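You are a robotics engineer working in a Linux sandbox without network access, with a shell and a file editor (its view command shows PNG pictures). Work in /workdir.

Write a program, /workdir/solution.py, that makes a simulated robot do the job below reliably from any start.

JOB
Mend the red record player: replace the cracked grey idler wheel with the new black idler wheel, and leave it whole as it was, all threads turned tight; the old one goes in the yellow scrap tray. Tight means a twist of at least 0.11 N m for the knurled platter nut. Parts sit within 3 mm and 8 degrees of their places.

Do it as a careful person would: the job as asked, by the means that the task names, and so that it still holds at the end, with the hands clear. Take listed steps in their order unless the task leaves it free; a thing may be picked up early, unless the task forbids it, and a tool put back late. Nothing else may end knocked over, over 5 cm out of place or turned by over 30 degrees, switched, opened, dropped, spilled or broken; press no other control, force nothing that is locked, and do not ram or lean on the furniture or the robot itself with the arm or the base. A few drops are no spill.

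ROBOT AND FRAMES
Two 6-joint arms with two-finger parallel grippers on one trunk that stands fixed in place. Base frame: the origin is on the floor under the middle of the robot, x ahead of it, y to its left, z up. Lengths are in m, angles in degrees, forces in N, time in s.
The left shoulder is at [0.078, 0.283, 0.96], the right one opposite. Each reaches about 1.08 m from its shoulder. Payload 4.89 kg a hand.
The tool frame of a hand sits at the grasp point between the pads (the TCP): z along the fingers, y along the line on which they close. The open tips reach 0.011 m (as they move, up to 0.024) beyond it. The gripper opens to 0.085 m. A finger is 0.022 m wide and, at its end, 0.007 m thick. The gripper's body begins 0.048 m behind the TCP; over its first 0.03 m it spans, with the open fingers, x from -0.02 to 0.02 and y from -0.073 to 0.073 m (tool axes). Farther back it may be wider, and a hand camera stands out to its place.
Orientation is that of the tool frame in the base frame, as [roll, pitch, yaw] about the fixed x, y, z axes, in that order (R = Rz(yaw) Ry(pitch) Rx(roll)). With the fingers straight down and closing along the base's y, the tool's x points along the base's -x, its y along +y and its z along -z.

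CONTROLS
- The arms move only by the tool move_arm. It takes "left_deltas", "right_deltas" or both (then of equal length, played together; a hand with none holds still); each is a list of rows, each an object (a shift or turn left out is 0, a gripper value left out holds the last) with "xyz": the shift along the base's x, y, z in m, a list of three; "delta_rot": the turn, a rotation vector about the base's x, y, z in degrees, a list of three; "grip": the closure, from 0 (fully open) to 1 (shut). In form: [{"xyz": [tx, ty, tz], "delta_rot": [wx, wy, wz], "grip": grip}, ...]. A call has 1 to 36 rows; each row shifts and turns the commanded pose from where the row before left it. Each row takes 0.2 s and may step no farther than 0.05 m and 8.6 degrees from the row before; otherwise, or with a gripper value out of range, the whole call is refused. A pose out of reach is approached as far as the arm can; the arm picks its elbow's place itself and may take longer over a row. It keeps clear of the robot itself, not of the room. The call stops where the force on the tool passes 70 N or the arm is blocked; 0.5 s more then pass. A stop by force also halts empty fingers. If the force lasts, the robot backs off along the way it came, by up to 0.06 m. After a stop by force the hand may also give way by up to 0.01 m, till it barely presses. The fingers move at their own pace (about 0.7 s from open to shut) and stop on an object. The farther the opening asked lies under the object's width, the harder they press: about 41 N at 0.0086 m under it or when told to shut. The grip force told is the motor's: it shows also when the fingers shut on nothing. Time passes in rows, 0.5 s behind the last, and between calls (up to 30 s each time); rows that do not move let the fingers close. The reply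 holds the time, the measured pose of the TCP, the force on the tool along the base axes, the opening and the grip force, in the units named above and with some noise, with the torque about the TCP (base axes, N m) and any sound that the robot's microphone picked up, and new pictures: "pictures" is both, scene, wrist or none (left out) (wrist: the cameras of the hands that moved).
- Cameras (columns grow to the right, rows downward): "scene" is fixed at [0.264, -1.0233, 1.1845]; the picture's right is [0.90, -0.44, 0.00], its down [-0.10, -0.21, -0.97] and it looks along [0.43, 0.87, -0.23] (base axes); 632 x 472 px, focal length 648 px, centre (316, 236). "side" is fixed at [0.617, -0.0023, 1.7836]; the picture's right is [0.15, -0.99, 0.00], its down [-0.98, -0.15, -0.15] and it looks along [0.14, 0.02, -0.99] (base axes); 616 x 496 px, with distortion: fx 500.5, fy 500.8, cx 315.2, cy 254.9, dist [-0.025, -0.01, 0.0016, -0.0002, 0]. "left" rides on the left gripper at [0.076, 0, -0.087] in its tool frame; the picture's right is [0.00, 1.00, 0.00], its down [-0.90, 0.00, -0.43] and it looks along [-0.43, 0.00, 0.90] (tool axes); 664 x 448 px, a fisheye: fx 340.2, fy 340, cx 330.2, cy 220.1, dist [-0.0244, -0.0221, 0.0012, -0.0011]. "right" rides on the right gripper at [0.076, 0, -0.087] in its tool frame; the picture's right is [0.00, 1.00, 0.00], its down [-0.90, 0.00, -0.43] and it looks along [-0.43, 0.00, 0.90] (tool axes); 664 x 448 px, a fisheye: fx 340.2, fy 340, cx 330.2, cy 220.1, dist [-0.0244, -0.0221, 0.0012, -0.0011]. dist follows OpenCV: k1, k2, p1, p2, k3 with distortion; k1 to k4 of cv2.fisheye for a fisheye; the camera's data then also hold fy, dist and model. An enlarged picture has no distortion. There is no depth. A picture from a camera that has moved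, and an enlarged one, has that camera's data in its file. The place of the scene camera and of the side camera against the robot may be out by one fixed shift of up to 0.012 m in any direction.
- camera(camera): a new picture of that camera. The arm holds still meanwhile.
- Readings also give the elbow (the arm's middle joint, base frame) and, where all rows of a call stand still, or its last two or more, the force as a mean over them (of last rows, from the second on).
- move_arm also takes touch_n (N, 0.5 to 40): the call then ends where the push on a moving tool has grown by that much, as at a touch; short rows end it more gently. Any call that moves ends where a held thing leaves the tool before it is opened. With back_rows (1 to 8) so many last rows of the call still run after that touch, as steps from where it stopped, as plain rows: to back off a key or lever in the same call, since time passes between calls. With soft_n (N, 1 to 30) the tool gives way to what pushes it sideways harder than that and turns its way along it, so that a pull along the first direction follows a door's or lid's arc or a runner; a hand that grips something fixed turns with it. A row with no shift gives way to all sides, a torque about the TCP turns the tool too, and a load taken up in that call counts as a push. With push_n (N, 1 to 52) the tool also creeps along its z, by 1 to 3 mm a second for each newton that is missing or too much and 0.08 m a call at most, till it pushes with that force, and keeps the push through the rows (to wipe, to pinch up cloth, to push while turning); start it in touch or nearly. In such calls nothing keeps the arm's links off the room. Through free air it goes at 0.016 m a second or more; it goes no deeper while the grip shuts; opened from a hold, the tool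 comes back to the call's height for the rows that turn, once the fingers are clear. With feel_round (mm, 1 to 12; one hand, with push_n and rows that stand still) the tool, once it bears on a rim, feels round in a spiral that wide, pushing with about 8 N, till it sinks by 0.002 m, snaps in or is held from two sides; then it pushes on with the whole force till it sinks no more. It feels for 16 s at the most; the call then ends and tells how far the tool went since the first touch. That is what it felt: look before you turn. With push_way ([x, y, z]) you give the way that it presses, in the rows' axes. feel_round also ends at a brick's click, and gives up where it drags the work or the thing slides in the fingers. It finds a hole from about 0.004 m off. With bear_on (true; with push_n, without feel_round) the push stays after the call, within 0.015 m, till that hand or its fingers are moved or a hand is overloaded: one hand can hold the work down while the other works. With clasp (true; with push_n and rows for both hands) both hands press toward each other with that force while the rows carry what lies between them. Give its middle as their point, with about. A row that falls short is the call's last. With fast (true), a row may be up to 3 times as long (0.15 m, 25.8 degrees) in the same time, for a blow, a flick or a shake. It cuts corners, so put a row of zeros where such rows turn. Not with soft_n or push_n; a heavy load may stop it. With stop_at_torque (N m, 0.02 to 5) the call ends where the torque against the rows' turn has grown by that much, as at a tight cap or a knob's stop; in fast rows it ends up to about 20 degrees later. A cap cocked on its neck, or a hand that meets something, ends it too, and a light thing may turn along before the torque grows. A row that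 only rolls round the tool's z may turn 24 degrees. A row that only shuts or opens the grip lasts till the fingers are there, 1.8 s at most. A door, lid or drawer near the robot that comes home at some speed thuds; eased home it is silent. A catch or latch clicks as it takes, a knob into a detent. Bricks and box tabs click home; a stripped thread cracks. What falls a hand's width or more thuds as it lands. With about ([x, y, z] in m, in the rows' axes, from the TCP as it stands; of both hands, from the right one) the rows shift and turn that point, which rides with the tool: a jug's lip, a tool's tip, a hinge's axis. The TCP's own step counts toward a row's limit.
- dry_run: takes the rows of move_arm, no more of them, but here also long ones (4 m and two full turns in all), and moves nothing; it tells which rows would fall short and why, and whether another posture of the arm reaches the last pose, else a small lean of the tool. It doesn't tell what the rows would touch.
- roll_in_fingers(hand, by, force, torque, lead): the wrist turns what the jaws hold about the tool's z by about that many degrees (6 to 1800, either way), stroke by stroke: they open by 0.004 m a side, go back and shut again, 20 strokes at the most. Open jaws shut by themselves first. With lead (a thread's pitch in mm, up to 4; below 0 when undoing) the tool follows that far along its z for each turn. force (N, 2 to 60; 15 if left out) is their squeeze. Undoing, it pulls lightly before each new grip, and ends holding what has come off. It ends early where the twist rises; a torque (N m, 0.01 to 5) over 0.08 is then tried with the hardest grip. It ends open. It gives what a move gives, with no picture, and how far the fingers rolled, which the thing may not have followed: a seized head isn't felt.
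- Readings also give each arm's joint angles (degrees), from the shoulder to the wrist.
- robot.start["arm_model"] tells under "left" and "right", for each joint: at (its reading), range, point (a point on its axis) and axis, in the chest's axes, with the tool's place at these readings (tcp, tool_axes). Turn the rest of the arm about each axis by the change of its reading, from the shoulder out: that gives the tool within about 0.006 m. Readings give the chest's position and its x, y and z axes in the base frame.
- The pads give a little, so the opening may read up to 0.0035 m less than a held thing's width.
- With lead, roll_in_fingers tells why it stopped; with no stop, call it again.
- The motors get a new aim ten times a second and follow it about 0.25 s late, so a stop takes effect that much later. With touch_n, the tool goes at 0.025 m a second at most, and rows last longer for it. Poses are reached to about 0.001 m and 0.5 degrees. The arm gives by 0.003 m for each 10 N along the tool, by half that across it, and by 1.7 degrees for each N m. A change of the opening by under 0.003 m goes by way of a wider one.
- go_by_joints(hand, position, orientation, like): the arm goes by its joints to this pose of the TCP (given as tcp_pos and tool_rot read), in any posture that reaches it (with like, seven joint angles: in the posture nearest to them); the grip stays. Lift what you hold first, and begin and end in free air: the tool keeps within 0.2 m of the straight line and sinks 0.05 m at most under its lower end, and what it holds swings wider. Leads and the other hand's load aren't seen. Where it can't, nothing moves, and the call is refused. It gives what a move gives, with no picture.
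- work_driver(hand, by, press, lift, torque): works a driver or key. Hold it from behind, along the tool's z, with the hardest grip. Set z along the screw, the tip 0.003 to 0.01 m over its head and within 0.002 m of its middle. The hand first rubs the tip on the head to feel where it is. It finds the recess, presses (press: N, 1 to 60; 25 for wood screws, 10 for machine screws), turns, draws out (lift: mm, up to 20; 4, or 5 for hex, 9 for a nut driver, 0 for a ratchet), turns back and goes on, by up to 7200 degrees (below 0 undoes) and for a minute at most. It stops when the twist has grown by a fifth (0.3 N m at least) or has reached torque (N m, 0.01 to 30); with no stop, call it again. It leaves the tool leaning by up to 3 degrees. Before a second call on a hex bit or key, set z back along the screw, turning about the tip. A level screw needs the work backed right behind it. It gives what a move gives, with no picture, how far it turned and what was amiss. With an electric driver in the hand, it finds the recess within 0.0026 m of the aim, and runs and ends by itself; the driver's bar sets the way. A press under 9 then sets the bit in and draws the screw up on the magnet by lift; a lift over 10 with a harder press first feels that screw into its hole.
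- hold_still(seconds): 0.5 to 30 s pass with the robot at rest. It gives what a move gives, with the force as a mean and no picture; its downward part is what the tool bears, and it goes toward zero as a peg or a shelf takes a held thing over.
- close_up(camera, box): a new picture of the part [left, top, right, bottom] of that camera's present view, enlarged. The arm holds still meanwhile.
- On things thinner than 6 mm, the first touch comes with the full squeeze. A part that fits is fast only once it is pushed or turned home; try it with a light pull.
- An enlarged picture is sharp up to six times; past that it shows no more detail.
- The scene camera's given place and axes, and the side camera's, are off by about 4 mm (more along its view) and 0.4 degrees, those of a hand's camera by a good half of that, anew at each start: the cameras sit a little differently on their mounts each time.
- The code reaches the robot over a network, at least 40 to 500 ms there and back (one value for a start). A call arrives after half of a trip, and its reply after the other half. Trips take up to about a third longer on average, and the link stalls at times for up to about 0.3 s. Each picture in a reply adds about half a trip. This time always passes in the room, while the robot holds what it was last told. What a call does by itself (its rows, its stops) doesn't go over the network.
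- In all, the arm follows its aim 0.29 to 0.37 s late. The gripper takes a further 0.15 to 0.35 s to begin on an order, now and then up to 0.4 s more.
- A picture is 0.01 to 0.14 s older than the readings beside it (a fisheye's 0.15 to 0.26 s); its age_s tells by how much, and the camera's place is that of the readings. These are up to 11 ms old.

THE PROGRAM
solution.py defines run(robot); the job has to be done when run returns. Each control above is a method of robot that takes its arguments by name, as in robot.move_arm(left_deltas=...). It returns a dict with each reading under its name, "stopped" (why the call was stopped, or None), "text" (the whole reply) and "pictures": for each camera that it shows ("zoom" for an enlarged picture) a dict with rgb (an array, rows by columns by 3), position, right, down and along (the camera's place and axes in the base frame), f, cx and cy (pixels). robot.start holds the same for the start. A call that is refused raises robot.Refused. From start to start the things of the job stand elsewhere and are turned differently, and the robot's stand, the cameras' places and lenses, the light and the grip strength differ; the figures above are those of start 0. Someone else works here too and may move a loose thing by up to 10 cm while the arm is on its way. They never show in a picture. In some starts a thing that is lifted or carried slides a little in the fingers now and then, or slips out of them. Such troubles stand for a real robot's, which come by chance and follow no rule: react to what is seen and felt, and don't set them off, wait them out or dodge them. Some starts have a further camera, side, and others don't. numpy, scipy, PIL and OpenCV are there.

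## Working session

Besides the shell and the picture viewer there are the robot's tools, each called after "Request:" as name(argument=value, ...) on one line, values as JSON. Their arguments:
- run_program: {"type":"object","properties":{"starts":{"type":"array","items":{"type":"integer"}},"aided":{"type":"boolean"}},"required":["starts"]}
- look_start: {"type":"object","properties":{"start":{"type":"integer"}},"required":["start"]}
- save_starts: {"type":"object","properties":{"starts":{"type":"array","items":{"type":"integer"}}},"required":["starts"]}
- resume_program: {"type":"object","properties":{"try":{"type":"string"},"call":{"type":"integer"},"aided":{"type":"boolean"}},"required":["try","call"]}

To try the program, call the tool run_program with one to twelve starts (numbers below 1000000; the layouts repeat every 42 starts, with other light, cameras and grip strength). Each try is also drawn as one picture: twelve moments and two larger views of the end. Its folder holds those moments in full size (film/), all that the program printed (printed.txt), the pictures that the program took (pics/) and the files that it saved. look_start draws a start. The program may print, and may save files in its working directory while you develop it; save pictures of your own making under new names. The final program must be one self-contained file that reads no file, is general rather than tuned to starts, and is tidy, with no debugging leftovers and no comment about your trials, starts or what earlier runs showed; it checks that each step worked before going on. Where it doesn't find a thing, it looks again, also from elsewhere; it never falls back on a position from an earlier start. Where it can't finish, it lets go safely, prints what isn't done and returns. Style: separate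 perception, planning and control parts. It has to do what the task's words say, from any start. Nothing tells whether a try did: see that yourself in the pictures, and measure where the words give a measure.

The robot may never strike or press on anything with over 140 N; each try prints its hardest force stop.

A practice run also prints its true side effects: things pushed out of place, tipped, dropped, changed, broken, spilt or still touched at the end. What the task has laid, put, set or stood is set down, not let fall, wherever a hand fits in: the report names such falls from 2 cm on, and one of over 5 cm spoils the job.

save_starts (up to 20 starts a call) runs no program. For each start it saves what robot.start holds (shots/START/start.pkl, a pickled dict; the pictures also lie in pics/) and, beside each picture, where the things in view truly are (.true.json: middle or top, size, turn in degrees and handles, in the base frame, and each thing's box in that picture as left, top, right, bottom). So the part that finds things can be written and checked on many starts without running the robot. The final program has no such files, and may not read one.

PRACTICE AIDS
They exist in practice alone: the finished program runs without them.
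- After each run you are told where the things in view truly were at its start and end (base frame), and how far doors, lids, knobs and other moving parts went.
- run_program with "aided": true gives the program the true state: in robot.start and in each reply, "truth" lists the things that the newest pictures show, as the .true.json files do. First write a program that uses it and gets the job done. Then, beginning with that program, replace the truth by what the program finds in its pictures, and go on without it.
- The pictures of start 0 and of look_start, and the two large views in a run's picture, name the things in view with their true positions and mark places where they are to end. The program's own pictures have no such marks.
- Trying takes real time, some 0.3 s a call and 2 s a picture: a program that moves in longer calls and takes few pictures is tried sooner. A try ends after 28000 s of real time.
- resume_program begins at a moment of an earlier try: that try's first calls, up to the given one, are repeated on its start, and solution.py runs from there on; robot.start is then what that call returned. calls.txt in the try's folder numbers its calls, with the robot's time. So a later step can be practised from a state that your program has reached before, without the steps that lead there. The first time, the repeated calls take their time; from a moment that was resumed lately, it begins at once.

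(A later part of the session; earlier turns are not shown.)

```bash
cd /workdir; ls -R runs | head -60; cat runs/003_start0/calls.txt
```

```text
runs:
003_start0

runs/003_start0:
calls.txt
film
film.png
pics
printed.txt
solution.py

runs/003_start0/film:
00_0s.png
01_0s.png
02_0s.png
03_0s.png
04_0s.png
05_0s.png
06_2s.png
07_2s.png
08_2s.png
09_2s.png
10_2s.png
11_2s.png

runs/003_start0/pics:
000_left.json
000_left.png
000_right.json
000_right.png
000_scene.json
000_scene.png
000_side.json
000_side.png
001_zoom.json
001_zoom.png
002_zoom.json
002_zoom.png
003_zoom.json
003_zoom.png
004_zoom.json
004_zoom.png
1 0.2 s close_up
2 0.6 s close_up
3 1.0 s close_up
4 1.3 s close_up
```

View /workdir/runs/003_start0/pics/001_zoom.png

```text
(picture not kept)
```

View /workdir/runs/003_start0/pics/002_zoom.png

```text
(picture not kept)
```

View /workdir/runs/003_start0/pics/003_zoom.png

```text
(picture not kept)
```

View /workdir/runs/003_start0/pics/004_zoom.png

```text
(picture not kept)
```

```bash
cd /workdir; cat > solution.py <<'E'
import numpy as np
from scipy.spatial.transform import Rotation as Rot
def run(robot):
    r=robot.close_up(camera='side',box=[255,0,365,85])
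    def go(hand,p,r,yaw=0):
        d=np.array(p)-np.array(r[hand+'_tcp_pos']); n=int(max(np.linalg.norm(d)/0.04,abs(yaw)/8))+1
        return robot.move_arm(**{hand+'_deltas':[{'xyz':list(d/n),'delta_rot':[0,0,yaw/n]} for i in range(n)]},pictures='wrist')
    r=go('left',[0.798,0.222,0.95],r)
    print(r['text'])
    r=go('left',[0.798,0.222,0.87],r)
    r=robot.close_up(camera='left',box=[250,200,410,320])
    print(r['text']); print({k:v for k,v in r['pictures']['zoom'].items() if k!='rgb'})
    r=go('right',[0.94,-0.222,0.80],r)
    r=robot.close_up(camera='right',box=[250,180,410,300])
    print(r['text']); print({k:v for k,v in r['pictures']['zoom'].items() if k!='rgb'})
E
```

```text
(no output)
```

Request:
run_program(starts=[0], aided=true)

```text
start 0: the program crashed; ended at 0 s after 1 calls; force stops 0; side effects: none; picture: runs/004_start0/film.png
truly, at the start (base frame, m): red record player middle [0.819, 0.198, 0.78], turned -48.0 degrees; black idler wheel middle [0.94, -0.222, 0.734], turned -83.0 degrees; record platter middle [0.798, 0.222, 0.802], turned -48.0 degrees; knurled platter nut middle [0.798, 0.222, 0.828], turned -48.0 degrees; player scrap top [0.696, -0.094, 0.734], turned -92.0 degrees; yellow scrap tray middle [0.696, -0.094, 0.744], turned -92.0 degrees; new spares board middle [0.841, -0.071, 0.734], turned -88.0 degrees
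truly, at the end (base frame, m): red record player middle [0.819, 0.198, 0.78], turned -48.0 degrees; black idler wheel middle [0.94, -0.222, 0.734], turned -83.0 degrees; record platter middle [0.798, 0.222, 0.802], turned -48.0 degrees; knurled platter nut middle [0.798, 0.222, 0.828], turned -48.0 degrees; player scrap top [0.696, -0.094, 0.734], turned -92.0 degrees; yellow scrap tray middle [0.696, -0.094, 0.744], turned -92.0 degrees; new spares board middle [0.841, -0.071, 0.734], turned -88.0 degrees
Traceback (most recent call last):
  File "solution.py", line 8, in run
    r=go('left',[0.798,0.222,0.95],r)
  File "solution.py", line 6, in go
    d=np.array(p)-np.array(r[hand+'_tcp_pos']); n=int(max(np.linalg.norm(d)/0.04,abs(yaw)/8))+1
                           ~^^^^^^^^^^^^^^^^^
KeyError: 'left_tcp_pos'
```

```bash
cd /workdir; cat > solution.py <<'E'
import numpy as np
from scipy.spatial.transform import Rotation as Rot
def run(robot):
    r=robot.close_up(camera='side',box=[255,0,365,85])
    print(r.keys(), r['text'])
    r=robot.start
    def go(hand,p,r,yaw=0):
        d=np.array(p)-np.array(r[hand+'_tcp_pos']); n=int(max(np.linalg.norm(d)/0.04,abs(yaw)/8))+1
        return robot.move_arm(**{hand+'_deltas':[{'xyz':list(d/n),'delta_rot':[0,0,yaw/n]} for i in range(n)]},pictures='wrist')
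    r=go('left',[0.798,0.222,0.95],r)
    print(r.keys(),r['text'])
    r=go('left',[0.798,0.222,0.87],r)
    z=robot.close_up(camera='left',box=[250,200,410,320])
    print(z['text']); print({k:v for k,v in z['pictures']['zoom'].items() if k!='rgb'})
    r=go('right',[0.94,-0.222,0.80],robot.start)
    z=robot.close_up(camera='right',box=[250,180,410,300])
    print(r['text']); print({k:v for k,v in z['pictures']['zoom'].items() if k!='rgb'})
E
```

```text
(no output)
```

Request:
run_program(starts=[0], aided=true)

```text
start 0: the program ran to its end; ended at 11 s after 6 calls; force stops 0; side effects: none; picture: runs/005_start0/film.png
truly, at the start (base frame, m): red record player middle [0.819, 0.198, 0.78], turned -48.0 degrees; black idler wheel middle [0.94, -0.222, 0.734], turned -83.0 degrees; record platter middle [0.798, 0.222, 0.802], turned -48.0 degrees; knurled platter nut middle [0.798, 0.222, 0.828], turned -48.0 degrees; player scrap top [0.696, -0.094, 0.734], turned -92.0 degrees; yellow scrap tray middle [0.696, -0.094, 0.744], turned -92.0 degrees; new spares board middle [0.841, -0.071, 0.734], turned -88.0 degrees
truly, at the end (base frame, m): red record player middle [0.819, 0.198, 0.78], turned -48.0 degrees; black idler wheel middle [0.94, -0.222, 0.734], turned -83.0 degrees; record platter middle [0.798, 0.222, 0.802], turned -48.0 degrees; knurled platter nut middle [0.798, 0.222, 0.828], turned -48.0 degrees; player scrap top [0.696, -0.094, 0.734], turned -92.0 degrees; new spares board middle [0.841, -0.071, 0.734], turned -88.0 degrees; yellow scrap tray middle [0.696, -0.094, 0.744], turned -92.0 degrees; record player leaflet middle [1.141, 0.094, 0.863], turned -90.0 degrees; red t-shirt middle [1.096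, 0.423, 0.76], its own corners (two of the hem, then the upper outer ends) [[1.064, 0.412, 0.739], [1.09, 0.405, 0.731], [1.154, 0.337, 0.731], [1.069, 0.523, 0.732]], the middle of its top edge [1.14, 0.44, 0.732], 21% lying open
'stopped', 'text', 't', 'left_tcp_pos', 'left_tool_rot', 'left_contact_force', 'left_wrist_torque', 'left_finger_gap', 'left_grasp_force', 'left_joint angles', 'left_elbow', 'right_tcp_pos', 'right_tool_rot', 'right_contact_force', 'right_wrist_torque', 'right_finger_gap', 'right_grasp_force', 'right_joint angles', 'right_elbow', "left joints allow a turn about the tool's z of", 'chest position', 'chest axes', 'truth', 'pictures']) t: 3.6
left_tcp_pos: [0.799, 0.2235, 0.9506]
left_tool_rot: [-180.0, 0.0, 180.0]
left_contact_force: [0.1, 0.3, -0.3]
left_wrist_torque: [0.02, -0.01, -0.02]
left_finger_gap: 0.0851
left_grasp_force: 0.1
left_joint angles: [4.8, 39.8, 0.0, 64.0, 103.9, 90.0, 4.8]
left_elbow: [0.3309, 0.386, 1.2847]
right_tcp_pos: [0.5334, -0.1725, 1.0378]
right_tool_rot: [180.0, 0.0, 180.0]
right_contact_force: [0.9, 0.3, -0.8]
right_wrist_torque: [0.02, 0.02, 0.0]
right_finger_gap: 0.0852
right_grasp_force: 0.1
right_joint angles: [13.1, 5.2, 0.0, 100.1, 105.3, 90.0, 13.1]
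right_elbow: [0.0978, -0.4027, 1.3841]
left joints allow a turn about the tool's z of: [180.0, -170.0]
chest position: [0.0, -0.0, 0.9602]
chest axes: [[1.0, 0.0, 0.0], [0.0, 1.0, 0.0], [0.0, 0.0, 1.0]]
3.94 times; it has an f, cx and cy of its own
{'position': array([0.719 , 0.2206, 0.955 ]), 'right': array([-1.7e-03,  1.0e+00,  6.0e-04]), 'down': array([0.9034, 0.0012, 0.429 ]), 'along': array([ 0.429 ,  0.0013, -0.9034]), 'f': 1338.9, 'cx': 332.5, 'cy': 164.7, 'age_s': 0.217}
t: 9.8
left_tcp_pos: [0.7962, 0.2215, 0.8684]
left_tool_rot: [-180.0, 0.0, 180.0]
left_contact_force: [-0.2, -0.4, 0.1]
left_wrist_torque: [0.02, 0.04, -0.01]
left_finger_gap: 0.0851
left_grasp_force: 0.0
left_joint angles: [5.0, 43.3, 0.0, 70.5, 113.9, 90.0, 5.0]
left_elbow: [0.3507, 0.3886, 1.27]
right_tcp_pos: [0.9399, -0.2187, 0.799]
right_tool_rot: [180.0, -0.1, 180.0]
right_contact_force: [0.8, 0.3, 0.0]
right_wrist_torque: [-0.01, -0.04, -0.03]
right_finger_gap: 0.0852
right_grasp_force: 0.0
right_joint angles: [4.4, 72.0, 0.0, 25.4, 97.3, 90.0, 4.4]
right_elbow: [0.4633, -0.3816, 1.0941]
right joints allow a turn about the tool's z of: [170.0, -180.0]
chest position: [0.0002, -0.0, 0.9602]
chest axes: [[1.0, 0.0, -0.0002], [0.0, 1.0, 0.0], [0.0002, 0.0, 1.0]]
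{'position': array([ 0.8648, -0.219 ,  0.8865]), 'right': array([-1.5e-03,  1.0e+00,  9.0e-04]), 'down': array([0.9034, 0.001 , 0.429 ]), 'along': array([ 0.429 ,  0.0014, -0.9034]), 'f': 1354.8, 'cx': 332.7, 'cy': 248.0, 'age_s': 0.248}
```

```bash
cd /workdir; ls runs/005_start0/pics; cat runs/005_start0/calls.txt; cat > mont.py <<'E'
import sys,cv2,numpy as np
# usage: mont.py out cols scale files...
out,cols,sc=sys.argv[1],int(sys.argv[2]),float(sys.argv[3]); fs=sys.argv[4:]
ims=[]
for f in fs:
    im=cv2.imread(f); im=cv2.resize(im,None,fx=sc,fy=sc,interpolation=cv2.INTER_AREA if sc<1 else cv2.INTER_CUBIC)
    cv2.putText(im,'/'.join(f.split('/')[-3:]).replace('/pics','').replace('.png','')[-34:],(4,14),0,0.45,(0,255,255),1); ims.append(im)
H=max(i.shape[0] for i in ims); W=max(i.shape[1] for i in ims)
rows=(len(ims)+cols-1)//cols; M=np.zeros((rows*H,cols*W,3),np.uint8)
for k,i in enumerate(ims): M[k//cols*H:k//cols*H+i.shape[0],k%cols*W:k%cols*W+i.shape[1]]=i
cv2.imwrite(out,M)
E
python3 mont.py m.png 2 1 runs/005_start0/pics/00[1-9]*.png
```

```text
000_left.json
000_left.png
000_right.json
000_right.png
000_scene.json
000_scene.png
000_side.json
000_side.png
001_zoom.json
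001_zoom.png
002_left.json
002_left.png
003_left.json
003_left.png
005_zoom.json
005_zoom.png
006_right.json
006_right.png
007_zoom.json
007_zoom.png
1 0.2 s close_up
2 3.6 s move_arm
3 6.0 s move_arm
4 6.3 s close_up
5 9.8 s move_arm
6 10.3 s close_up
```

View /workdir/m.png

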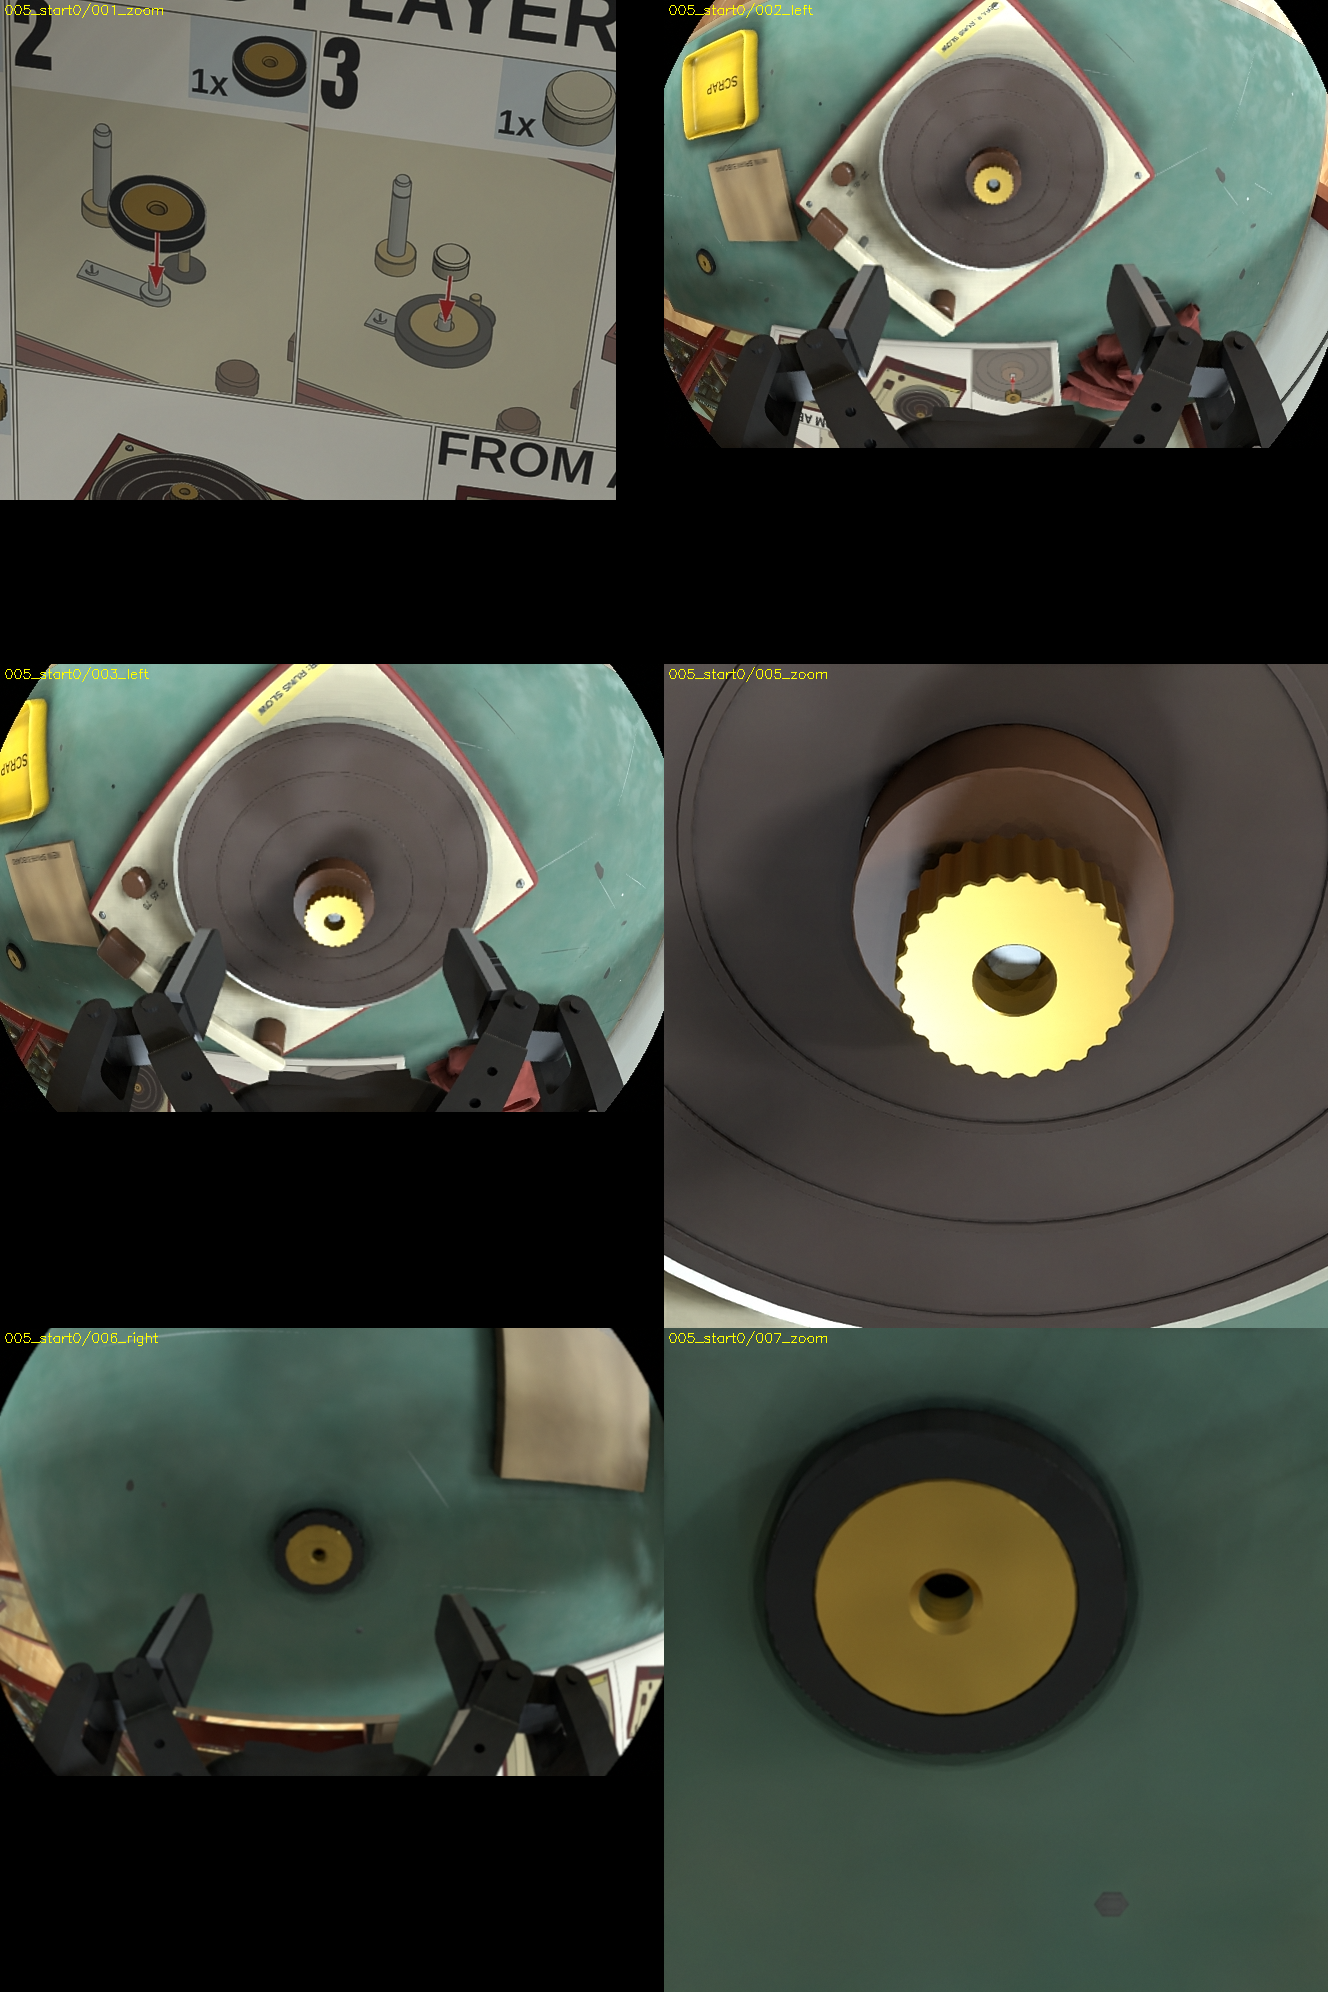

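```bash
cd /workdir; cat > xlib.py <<'E'
import numpy as np
from scipy.spatial.transform import Rotation as Rot
np.set_printoptions(precision=4,suppress=True,linewidth=200)
def down(yaw=0,lean=0):
    return Rot.from_euler('z',yaw,degrees=True)*Rot.from_euler('y',-lean,degrees=True)*Rot.from_euler('xyz',[180,0,180],degrees=True)
class X:
    def __init__(s,robot): s.robot=robot; s.r=robot.start; s.keys=set(robot.start)
    def p(s,h): return np.array(s.r[h+'_tcp_pos'])
    def R(s,h): return Rot.from_euler('xyz',s.r[h+'_tool_rot'],degrees=True)
    def show(s,h,tag=''):
        r=s.r
        extra=[l for l in r['text'].split('\n') if not l.startswith(('left_','right_','chest','t:','left joints','right joints'))]
        print(tag,'t',r['t'],r[h+'_tcp_pos'],r[h+'_tool_rot'],'F',r[h+'_contact_force'],'T',r[h+'_wrist_torque'],'gap',r[h+'_finger_gap'],r[h+'_grasp_force'],r['stopped'] or '',' | '.join(extra))
    def rows(s,h,rows,tag='',**k):
        s.r=s.robot.move_arm(**{h+'_deltas':rows},**k); s.show(h,tag); return s.r
    def go(s,h,p,R=None,step=0.04,grip=None,tag='go',**k):
        d=np.array(p)-s.p(h); w=np.zeros(3) if R is None else (R*s.R(h).inv()).as_rotvec(degrees=True)
        n=int(max(np.linalg.norm(d)/step,np.linalg.norm(w)/8))+1
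        rows=[{'xyz':list(d/n),'delta_rot':list(w/n)} for i in range(n)]
        if grip is not None: rows[0]['grip']=grip
        return s.rows(h,rows,tag+str(np.array(p)),**k)
    def by(s,h,d,n=1,w=(0,0,0),**k):
        return s.rows(h,[{'xyz':list(np.array(d)/n),'delta_rot':list(np.array(w)/n)} for i in range(n)],'by'+str(d)+str(w),**k)
    def grip(s,h,g,**k): return s.rows(h,[{'grip':g}],'grip%.2f'%g,**k)
    def hold(s,h,t=0.5): s.r=s.robot.hold_still(seconds=t); s.show(h,'hold')
    def zoom(s,h,box=(250,200,410,320)):
        z=s.robot.close_up(camera=h,box=list(box)); s.tr(z); return z
    def tr(s,r=None,names=('nut','platter','wheel','cap','red record')):
        for t in (r or s.r).get('truth') or []:
            if any(n in t['name'] for n in names): print('     T',t['name'],t.get('centre'),t.get('size'),t.get('yaw'),t.get('tilt'),t.get('foot_top_z'),{k:v for k,v in t.items() if k not in('name','centre','size','yaw','tilt','foot_top_z')} or '')
E
cat > e.py <<'E'
def run(robot):
    x=X(robot); h='left'
    x.go(h,[0.798,0.222,0.90]); x.hold(h); x.hold(h,1)
    x.go(h,[0.798,0.222,0.87]); x.hold(h)
    x.by(h,[0,0,0]); x.by(h,[0,0,0]);
    x.by(h,[0.001,0,0]); x.by(h,[0.001,0,0]); x.by(h,[0,0.001,0]); x.by(h,[0,0.001,0]);x.by(h,[0,-0.001,0]);x.by(h,[0,-0.001,0]); x.by(h,[0,-0.0005,0]);x.by(h,[0,-0.0005,0]);
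    x.go(h,[0.798,0.222,0.87],grip=0.5); x.hold(h)
    x.go(h,[0.798,0.222,0.846],step=0.01); x.hold(h)
    x.go(h,[0.798,0.222,0.846],step=0.01)
    x.grip(h,0.68,pictures='both')
    robot.close_up(camera='scene',box=[250,220,330,280])
E
cat xlib.py e.py > solution.py
```

```text
(no output)
```

Request:
run_program(starts=[0], aided=true)

```text
start 0: the program ran to its end; ended at 27 s after 22 calls; force stops 0; side effects: none; picture: runs/006_start0/film.png
truly, at the start (base frame, m): red record player middle [0.819, 0.198, 0.78], turned -48.0 degrees; black idler wheel middle [0.94, -0.222, 0.734], turned -83.0 degrees; record platter middle [0.798, 0.222, 0.802], turned -48.0 degrees; knurled platter nut middle [0.798, 0.222, 0.828], turned -48.0 degrees; player scrap top [0.696, -0.094, 0.734], turned -92.0 degrees; yellow scrap tray middle [0.696, -0.094, 0.744], turned -92.0 degrees; new spares board middle [0.841, -0.071, 0.734], turned -88.0 degrees
truly, at the end (base frame, m): red record player middle [0.819, 0.198, 0.78], turned -48.0 degrees; black idler wheel middle [0.94, -0.222, 0.734], turned -83.0 degrees; record platter middle [0.798, 0.222, 0.802], turned -48.0 degrees; knurled platter nut middle [0.798, 0.222, 0.828], turned -48.0 degrees; player scrap top [0.696, -0.094, 0.734], turned -92.0 degrees; new spares board middle [0.841, -0.071, 0.734], turned -88.0 degrees; yellow scrap tray middle [0.696, -0.094, 0.744], turned -92.0 degrees; record player leaflet middle [1.141, 0.094, 0.863], turned -90.0 degrees; red t-shirt middle [1.096, 0.423, 0.76], its own corners (two of the hem, then the upper outer ends) [[1.064, 0.412, 0.739], [1.09, 0.405, 0.731], [1.154, 0.337, 0.731], [1.069, 0.523, 0.732]], the middle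 of its top edge [1.14, 0.44, 0.732], 21% lying open
0, 180.0] F [0.3, 0.3, 0.1] T [-0.01, 0.01, 0.01] gap 0.0851 0.1  
hold t 5.4 [0.7997, 0.2222, 0.8998] [180.0, 0.0, 180.0] F [0.6, 0.3, 0.1] T [0.02, 0.02, -0.01] gap 0.0851 0.0  
go[0.798 0.222 0.87 ] t 6.4 [0.7969, 0.2213, 0.8692] [180.0, 0.0, 180.0] F [-0.4, 0.3, 0.0] T [-0.01, -0.01, -0.01] gap 0.0851 0.0  
hold t 7.7 [0.797, 0.2214, 0.8692] [180.0, 0.0, 180.0] F [0.5, -0.5, -0.8] T [-0.01, -0.02, -0.01] gap 0.0851 0.1  
by[0, 0, 0](0, 0, 0) t 8.8 [0.797, 0.2214, 0.8692] [180.0, 0.0, 180.0] F [-0.4, 0.3, -0.9] T [0.01, 0.0, 0.02] gap 0.0851 0.0  
by[0, 0, 0](0, 0, 0) t 9.8 [0.797, 0.2214, 0.8692] [180.0, 0.0, 180.0] F [0.0, 0.4, -0.1] T [-0.01, -0.01, -0.01] gap 0.0851 0.1  
by[0.001, 0, 0](0, 0, 0) t 10.8 [0.797, 0.2214, 0.8692] [180.0, 0.0, 180.0] F [-0.3, 0.3, 0.1] T [-0.01, 0.02, 0.02] gap 0.0851 0.0  
by[0.001, 0, 0](0, 0, 0) t 11.8 [0.7982, 0.222, 0.8699] [180.0, 0.0, 180.0] F [-0.5, 0.1, -0.4] T [0.04, -0.03, 0.01] gap 0.0851 0.0  
by[0, 0.001, 0](0, 0, 0) t 12.9 [0.7977, 0.2233, 0.87] [180.0, 0.0, 180.0] F [-1.4, 0.1, -0.2] T [0.0, -0.04, 0.01] gap 0.0851 0.1  
by[0, 0.001, 0](0, 0, 0) t 14.0 [0.7981, 0.224, 0.8703] [180.0, 0.0, 180.0] F [-0.4, -0.4, 0.2] T [0.01, 0.0, -0.02] gap 0.0851 0.1  
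by[0, -0.001, 0](0, 0, 0) t 15.0 [0.7979, 0.2232, 0.8699] [180.0, 0.0, 180.0] F [0.0, 0.6, 0.1] T [0.0, -0.02, 0.0] gap 0.0851 0.0  
by[0, -0.001, 0](0, 0, 0) t 16.0 [0.7979, 0.2231, 0.8699] [180.0, 0.0, 180.0] F [-0.1, -0.1, -0.4] T [0.02, 0.01, 0.02] gap 0.0851 0.0  
by[0, -0.0005, 0](0, 0, 0) t 17.1 [0.7978, 0.2211, 0.8689] [180.0, 0.0, 180.0] F [0.4, -0.8, 0.1] T [-0.02, 0.01, 0.0] gap 0.0851 0.0  
by[0, -0.0005, 0](0, 0, 0) t 18.1 [0.7977, 0.221, 0.8698] [180.0, 0.0, 180.0] F [0.4, 1.0, 1.0] T [0.02, 0.0, -0.02] gap 0.0851 0.1  
go[0.798 0.222 0.87 ] t 19.9 [0.7981, 0.2218, 0.8699] [180.0, 0.0, 180.0] F [1.1, 0.2, -0.9] T [0.03, 0.0, -0.01] gap 0.0428 0.0  
hold t 21.1 [0.7982, 0.2218, 0.8699] [180.0, 0.0, 180.0] F [-0.1, -0.5, 0.1] T [0.0, 0.03, 0.01] gap 0.0428 0.1  
go[0.798 0.222 0.846] t 22.6 [0.7973, 0.2224, 0.8462] [180.0, 0.0, 180.0] F [0.1, -0.2, 0.3] T [0.0, 0.0, -0.03] gap 0.0428 0.1  
hold t 23.8 [0.7973, 0.2224, 0.8464] [180.0, 0.0, 180.0] F [-0.9, 0.6, 0.5] T [0.01, 0.0, 0.01] gap 0.0428 0.1  
go[0.798 0.222 0.846] t 24.9 [0.7981, 0.222, 0.8455] [180.0, 0.0, 180.0] F [0.0, -0.2, -0.4] T [0.01, 0.0, 0.03] gap 0.0428 0.0  
grip0.68 t 26.3 [0.7981, 0.2221, 0.8451] [180.0, 0.0, 180.0] F [0.7, -0.2, 0.3] T [-0.01, 0.01, 0.0] gap 0.0273 0.1
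```

```bash
cd /workdir; d=$(ls -d runs/* | tail -1); cat $d/printed.txt; python3 mont.py m.png 2 1 $(ls $d/pics/*.png | grep -v /000_ | grep -v -e scene -e side)
```

```text
go[0.798 0.222 0.9  ] t 2.4 [0.7989, 0.2224, 0.9006] [179.9, -0.2, 180.0] F [0.5, -0.4, -0.2] T [0.03, -0.01, -0.05] gap 0.0851 0.1  
hold t 3.6 [0.7997, 0.2222, 0.8998] [180.0, 0.0, 180.0] F [0.3, 0.3, 0.1] T [-0.01, 0.01, 0.01] gap 0.0851 0.1  
hold t 5.4 [0.7997, 0.2222, 0.8998] [180.0, 0.0, 180.0] F [0.6, 0.3, 0.1] T [0.02, 0.02, -0.01] gap 0.0851 0.0  
go[0.798 0.222 0.87 ] t 6.4 [0.7969, 0.2213, 0.8692] [180.0, 0.0, 180.0] F [-0.4, 0.3, 0.0] T [-0.01, -0.01, -0.01] gap 0.0851 0.0  
hold t 7.7 [0.797, 0.2214, 0.8692] [180.0, 0.0, 180.0] F [0.5, -0.5, -0.8] T [-0.01, -0.02, -0.01] gap 0.0851 0.1  
by[0, 0, 0](0, 0, 0) t 8.8 [0.797, 0.2214, 0.8692] [180.0, 0.0, 180.0] F [-0.4, 0.3, -0.9] T [0.01, 0.0, 0.02] gap 0.0851 0.0  
by[0, 0, 0](0, 0, 0) t 9.8 [0.797, 0.2214, 0.8692] [180.0, 0.0, 180.0] F [0.0, 0.4, -0.1] T [-0.01, -0.01, -0.01] gap 0.0851 0.1  
by[0.001, 0, 0](0, 0, 0) t 10.8 [0.797, 0.2214, 0.8692] [180.0, 0.0, 180.0] F [-0.3, 0.3, 0.1] T [-0.01, 0.02, 0.02] gap 0.0851 0.0  
by[0.001, 0, 0](0, 0, 0) t 11.8 [0.7982, 0.222, 0.8699] [180.0, 0.0, 180.0] F [-0.5, 0.1, -0.4] T [0.04, -0.03, 0.01] gap 0.0851 0.0  
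by[0, 0.001, 0](0, 0, 0) t 12.9 [0.7977, 0.2233, 0.87] [180.0, 0.0, 180.0] F [-1.4, 0.1, -0.2] T [0.0, -0.04, 0.01] gap 0.0851 0.1  
by[0, 0.001, 0](0, 0, 0) t 14.0 [0.7981, 0.224, 0.8703] [180.0, 0.0, 180.0] F [-0.4, -0.4, 0.2] T [0.01, 0.0, -0.02] gap 0.0851 0.1  
by[0, -0.001, 0](0, 0, 0) t 15.0 [0.7979, 0.2232, 0.8699] [180.0, 0.0, 180.0] F [0.0, 0.6, 0.1] T [0.0, -0.02, 0.0] gap 0.0851 0.0  
by[0, -0.001, 0](0, 0, 0) t 16.0 [0.7979, 0.2231, 0.8699] [180.0, 0.0, 180.0] F [-0.1, -0.1, -0.4] T [0.02, 0.01, 0.02] gap 0.0851 0.0  
by[0, -0.0005, 0](0, 0, 0) t 17.1 [0.7978, 0.2211, 0.8689] [180.0, 0.0, 180.0] F [0.4, -0.8, 0.1] T [-0.02, 0.01, 0.0] gap 0.0851 0.0  
by[0, -0.0005, 0](0, 0, 0) t 18.1 [0.7977, 0.221, 0.8698] [180.0, 0.0, 180.0] F [0.4, 1.0, 1.0] T [0.02, 0.0, -0.02] gap 0.0851 0.1  
go[0.798 0.222 0.87 ] t 19.9 [0.7981, 0.2218, 0.8699] [180.0, 0.0, 180.0] F [1.1, 0.2, -0.9] T [0.03, 0.0, -0.01] gap 0.0428 0.0  
hold t 21.1 [0.7982, 0.2218, 0.8699] [180.0, 0.0, 180.0] F [-0.1, -0.5, 0.1] T [0.0, 0.03, 0.01] gap 0.0428 0.1  
go[0.798 0.222 0.846] t 22.6 [0.7973, 0.2224, 0.8462] [180.0, 0.0, 180.0] F [0.1, -0.2, 0.3] T [0.0, 0.0, -0.03] gap 0.0428 0.1  
hold t 23.8 [0.7973, 0.2224, 0.8464] [180.0, 0.0, 180.0] F [-0.9, 0.6, 0.5] T [0.01, 0.0, 0.01] gap 0.0428 0.1  
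go[0.798 0.222 0.846] t 24.9 [0.7981, 0.222, 0.8455] [180.0, 0.0, 180.0] F [0.0, -0.2, -0.4] T [0.01, 0.0, 0.03] gap 0.0428 0.0  
grip0.68 t 26.3 [0.7981, 0.2221, 0.8451] [180.0, 0.0, 180.0] F [0.7, -0.2, 0.3] T [-0.01, 0.01, 0.0] gap 0.0273 0.1  
```

View /workdir/m.png

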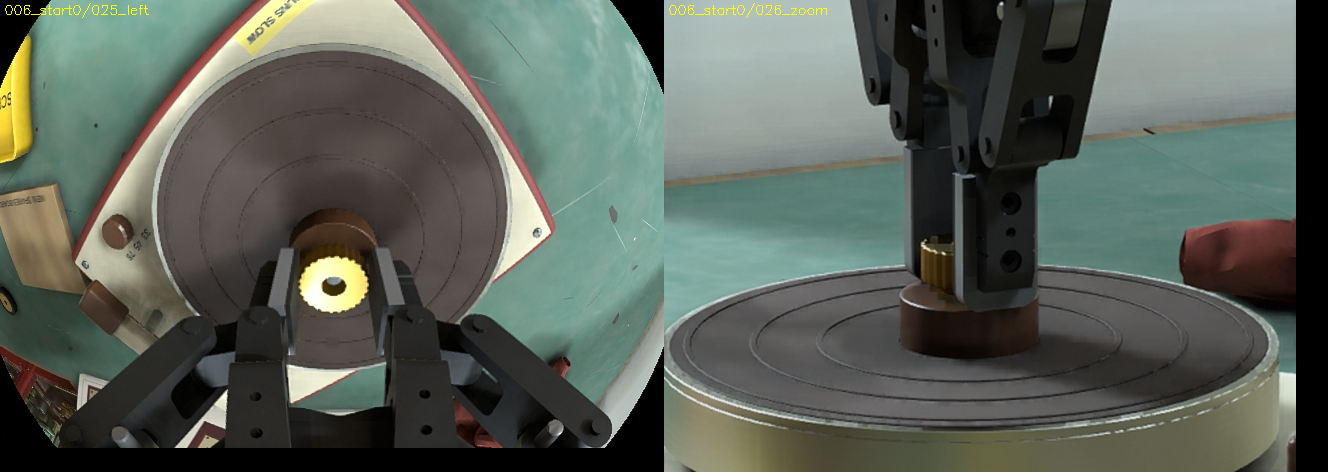

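```bash
cd /workdir; cat > e.py <<'E'
def run(robot):
    x=X(robot); h='left'
    x.by(h,[0,0,0.001])
    for i in range(6):
        x.r=robot.roll_in_fingers(hand=h,by=-360,force=20,lead=-1.0); x.show(h,'roll')
        z=robot.close_up(camera='scene',box=[250,220,330,280]); x.tr(z,('nut','platter'))
        if x.r[h+'_grasp_force']>3: break
E
cat xlib.py e.py > solution.py
```

```text
(no output)
```

Request:
resume_program(try="006_start0", call=21, aided=true)

```text
start 0: the program ran to its end; ended at 264 s after 13 calls; force stops 0; side effects: player nut is still touched; picture: runs/007_start0/film.png
truly, at the start (base frame, m): red record player middle [0.819, 0.198, 0.78], turned -48.0 degrees; black idler wheel middle [0.94, -0.222, 0.734], turned -83.0 degrees; record platter middle [0.798, 0.222, 0.802], turned -48.0 degrees; knurled platter nut middle [0.798, 0.222, 0.828], turned -48.0 degrees; player scrap top [0.696, -0.094, 0.734], turned -92.0 degrees; yellow scrap tray middle [0.696, -0.094, 0.744], turned -92.0 degrees; new spares board middle [0.841, -0.071, 0.734], turned -88.0 degrees
truly, at the end (base frame, m): red record player middle [0.819, 0.198, 0.78], turned -48.0 degrees; black idler wheel middle [0.94, -0.222, 0.734], turned -83.0 degrees; record platter middle [0.798, 0.222, 0.802], turned -48.0 degrees; knurled platter nut middle [0.798, 0.222, 0.841], turned -37.0 degrees; player scrap top [0.696, -0.094, 0.734], turned -92.0 degrees; new spares board middle [0.841, -0.071, 0.734], turned -88.0 degrees; yellow scrap tray middle [0.696, -0.094, 0.744], turned -92.0 degrees; record player leaflet middle [1.141, 0.094, 0.863], turned -90.0 degrees; red t-shirt middle [1.096, 0.423, 0.76], its own corners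 (two of the hem, then the upper outer ends) [[1.064, 0.412, 0.739], [1.09, 0.405, 0.731], [1.154, 0.337, 0.731], [1.069, 0.523, 0.732]], the middle of its top edge [1.14, 0.44, 0.732], 21% lying open
by[0, 0, 0.001](0, 0, 0) t 27.6 [0.7983, 0.222, 0.8464] [-180.0, 0.0, 180.0] F [0.2, 0.2, 0.3] T [0.02, 0.01, 0.02] gap 0.0271 0.0  
roll t 73.7 [0.7974, 0.2216, 0.8478] [-179.7, 0.1, 179.1] F [0.6, -0.4, 0.6] T [-0.01, -0.05, -0.03] gap 0.0383 0.1  fingers rolled: -360.0 | strokes: 5
     T record platter [0.798, 0.222, 0.802] [0.17, 0.17, 0.037] -48.0 0 [0.784, 0.821] 
     T knurled platter nut [0.798, 0.222, 0.83] [0.026, 0.025, 0.013] -46.0 0 [0.823, 0.836] 
roll t 112.4 [0.7973, 0.222, 0.8494] [-179.1, -0.2, 178.9] F [0.5, -0.5, -0.8] T [-0.01, -0.02, -0.01] gap 0.0383 0.1  fingers rolled: -360.0 | strokes: 4
     T record platter [0.798, 0.222, 0.802] [0.17, 0.17, 0.037] -48.0 0 [0.784, 0.821] 
     T knurled platter nut [0.798, 0.222, 0.831] [0.026, 0.025, 0.013] -45.0 0 [0.825, 0.838] 
roll t 151.1 [0.7981, 0.2219, 0.8505] [-178.7, 0.3, 178.9] F [-0.2, 0.3, 0.7] T [-0.01, -0.04, -0.01] gap 0.0388 0.0  fingers rolled: -360.0 | strokes: 4
     T record platter [0.798, 0.221, 0.802] [0.17, 0.17, 0.037] -48.0 0 [0.784, 0.821] 
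     T knurled platter nut [0.798, 0.221, 0.832] [0.026, 0.025, 0.013] -41.0 0 [0.826, 0.839] 
roll t 189.2 [0.7969, 0.222, 0.8511] [-177.8, 0.4, 179.1] F [0.6, -0.3, 0.3] T [0.02, 0.0, -0.02] gap 0.0375 0.0  fingers rolled: -360.0 | strokes: 4
     T record platter [0.798, 0.221, 0.802] [0.17, 0.17, 0.037] -48.0 0 [0.784, 0.821] 
     T knurled platter nut [0.798, 0.221, 0.834] [0.026, 0.025, 0.013] -38.0 0 [0.827, 0.84] 
roll t 227.7 [0.7973, 0.2218, 0.8515] [-178.5, 0.7, 179.4] F [1.0, 0.1, -0.1] T [0.02, -0.01, -0.05] gap 0.0375 0.0  fingers rolled: -360.0 | strokes: 4
     T record platter [0.798, 0.221, 0.802] [0.17, 0.17, 0.037] -48.0 0 [0.784, 0.821] 
     T knurled platter nut [0.798, 0.221, 0.835] [0.026, 0.025, 0.013] -36.0 0 [0.828, 0.841] 
roll t 263.7 [0.7978, 0.2223, 0.8575] [-177.7, 0.3, 179.2] F [-0.4, 0.2, -0.1] T [0.0, -0.02, -0.02] gap 0.0249 40.9 it has come off its thread and is still held fingers rolled: -360.0 | strokes: 4 | stopped: it has come off its thread and is still held
     T record platter [0.798, 0.222, 0.802] [0.17, 0.17, 0.037] -48.0 0 [0.784, 0.821] 
     T knurled platter nut [0.798, 0.222, 0.841] [0.026, 0.025, 0.013] -37.0 1 [0.834, 0.847]
```

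```bash
cd /workdir; d=$(ls -d runs/* | tail -1); echo $d; cat $d/printed.txt; python3 mont.py m.png 3 0.6 $(ls $d/pics/*zoom.png)
```

```text
runs/007_start0
by[0, 0, 0.001](0, 0, 0) t 27.6 [0.7983, 0.222, 0.8464] [-180.0, 0.0, 180.0] F [0.2, 0.2, 0.3] T [0.02, 0.01, 0.02] gap 0.0271 0.0  
roll t 73.7 [0.7974, 0.2216, 0.8478] [-179.7, 0.1, 179.1] F [0.6, -0.4, 0.6] T [-0.01, -0.05, -0.03] gap 0.0383 0.1  fingers rolled: -360.0 | strokes: 5
     T record platter [0.798, 0.222, 0.802] [0.17, 0.17, 0.037] -48.0 0 [0.784, 0.821] 
     T knurled platter nut [0.798, 0.222, 0.83] [0.026, 0.025, 0.013] -46.0 0 [0.823, 0.836] 
roll t 112.4 [0.7973, 0.222, 0.8494] [-179.1, -0.2, 178.9] F [0.5, -0.5, -0.8] T [-0.01, -0.02, -0.01] gap 0.0383 0.1  fingers rolled: -360.0 | strokes: 4
     T record platter [0.798, 0.222, 0.802] [0.17, 0.17, 0.037] -48.0 0 [0.784, 0.821] 
     T knurled platter nut [0.798, 0.222, 0.831] [0.026, 0.025, 0.013] -45.0 0 [0.825, 0.838] 
roll t 151.1 [0.7981, 0.2219, 0.8505] [-178.7, 0.3, 178.9] F [-0.2, 0.3, 0.7] T [-0.01, -0.04, -0.01] gap 0.0388 0.0  fingers rolled: -360.0 | strokes: 4
     T record platter [0.798, 0.221, 0.802] [0.17, 0.17, 0.037] -48.0 0 [0.784, 0.821] 
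     T knurled platter nut [0.798, 0.221, 0.832] [0.026, 0.025, 0.013] -41.0 0 [0.826, 0.839] 
roll t 189.2 [0.7969, 0.222, 0.8511] [-177.8, 0.4, 179.1] F [0.6, -0.3, 0.3] T [0.02, 0.0, -0.02] gap 0.0375 0.0  fingers rolled: -360.0 | strokes: 4
     T record platter [0.798, 0.221, 0.802] [0.17, 0.17, 0.037] -48.0 0 [0.784, 0.821] 
     T knurled platter nut [0.798, 0.221, 0.834] [0.026, 0.025, 0.013] -38.0 0 [0.827, 0.84] 
roll t 227.7 [0.7973, 0.2218, 0.8515] [-178.5, 0.7, 179.4] F [1.0, 0.1, -0.1] T [0.02, -0.01, -0.05] gap 0.0375 0.0  fingers rolled: -360.0 | strokes: 4
     T record platter [0.798, 0.221, 0.802] [0.17, 0.17, 0.037] -48.0 0 [0.784, 0.821] 
     T knurled platter nut [0.798, 0.221, 0.835] [0.026, 0.025, 0.013] -36.0 0 [0.828, 0.841] 
roll t 263.7 [0.7978, 0.2223, 0.8575] [-177.7, 0.3, 179.2] F [-0.4, 0.2, -0.1] T [0.0, -0.02, -0.02] gap 0.0249 40.9 it has come off its thread and is still held fingers rolled: -360.0 | strokes: 4 | stopped: it has come off its thread and is still held
     T record platter [0.798, 0.222, 0.802] [0.17, 0.17, 0.037] -48.0 0 [0.784, 0.821] 
     T knurled platter nut [0.798, 0.222, 0.841] [0.026, 0.025, 0.013] -37.0 1 [0.834, 0.847] 
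```

View /workdir/m.png

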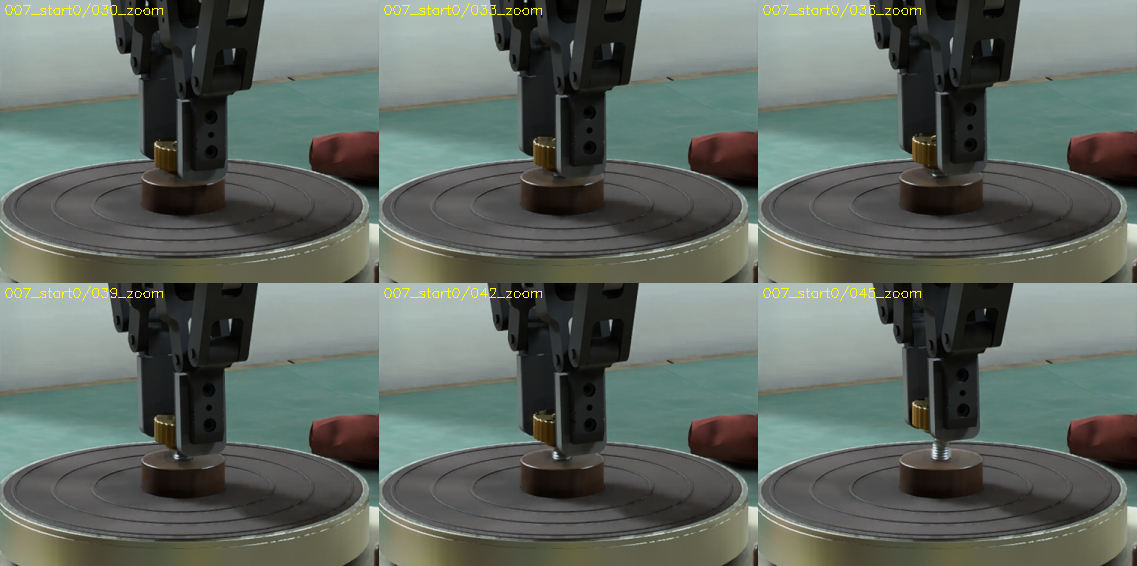

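```bash
cd /workdir; cat > e.py <<'E'
def run(robot):
    x=X(robot); h='left'
    x.go(h,[0.798,0.222,0.89],down())
    x.zoom(h,(270,240,390,330))
    x.go(h,[0.66,0.40,0.89],down())
    x.go(h,[0.66,0.40,0.765],down(),pictures='wrist')
    x.by(h,[0,0,-0.02],n=10,touch_n=3)
    x.grip(h,0.5); x.by(h,[0,0,0.14],n=4)
    x.go(h,[0.798,0.222,0.89],down(),grip=0.25)
    x.zoom(h,(270,170,390,260))
    x.go(h,[0.798,0.222,0.832],down(),step=0.02)
    x.go(h,[0.798,0.222,0.832],down(),step=0.02)
    x.grip(h,1.0)
    x.by(h,[0,0,0.01],n=5)
    x.by(h,[0,0,0.06],n=10,pictures='both'); x.hold(h); x.tr()
    z=robot.close_up(camera='scene',box=[220,200,380,320]); x.tr(z)
    x.go(h,[0.80,0.50,0.90],down(),step=0.02)
    x.go(h,[0.80,0.50,0.79],down(),step=0.02,pictures='wrist')
    x.by(h,[0,0,-0.04],n=20,touch_n=4)
    x.grip(h,0.2); x.by(h,[0,0,0.14],n=4,pictures='wrist'); x.tr()
    x.go(h,[0.79,0.19,0.90],down(),grip=0,pictures='wrist'); x.tr()
    x.zoom(h,(230,120,430,260))
    z=robot.close_up(camera='scene',box=[250,240,350,315]); x.tr(z)
    z=robot.close_up(camera='side',box=[185,190,285,270]); x.tr(z)
E
cat xlib.py e.py > solution.py
```

```text
(no output)
```

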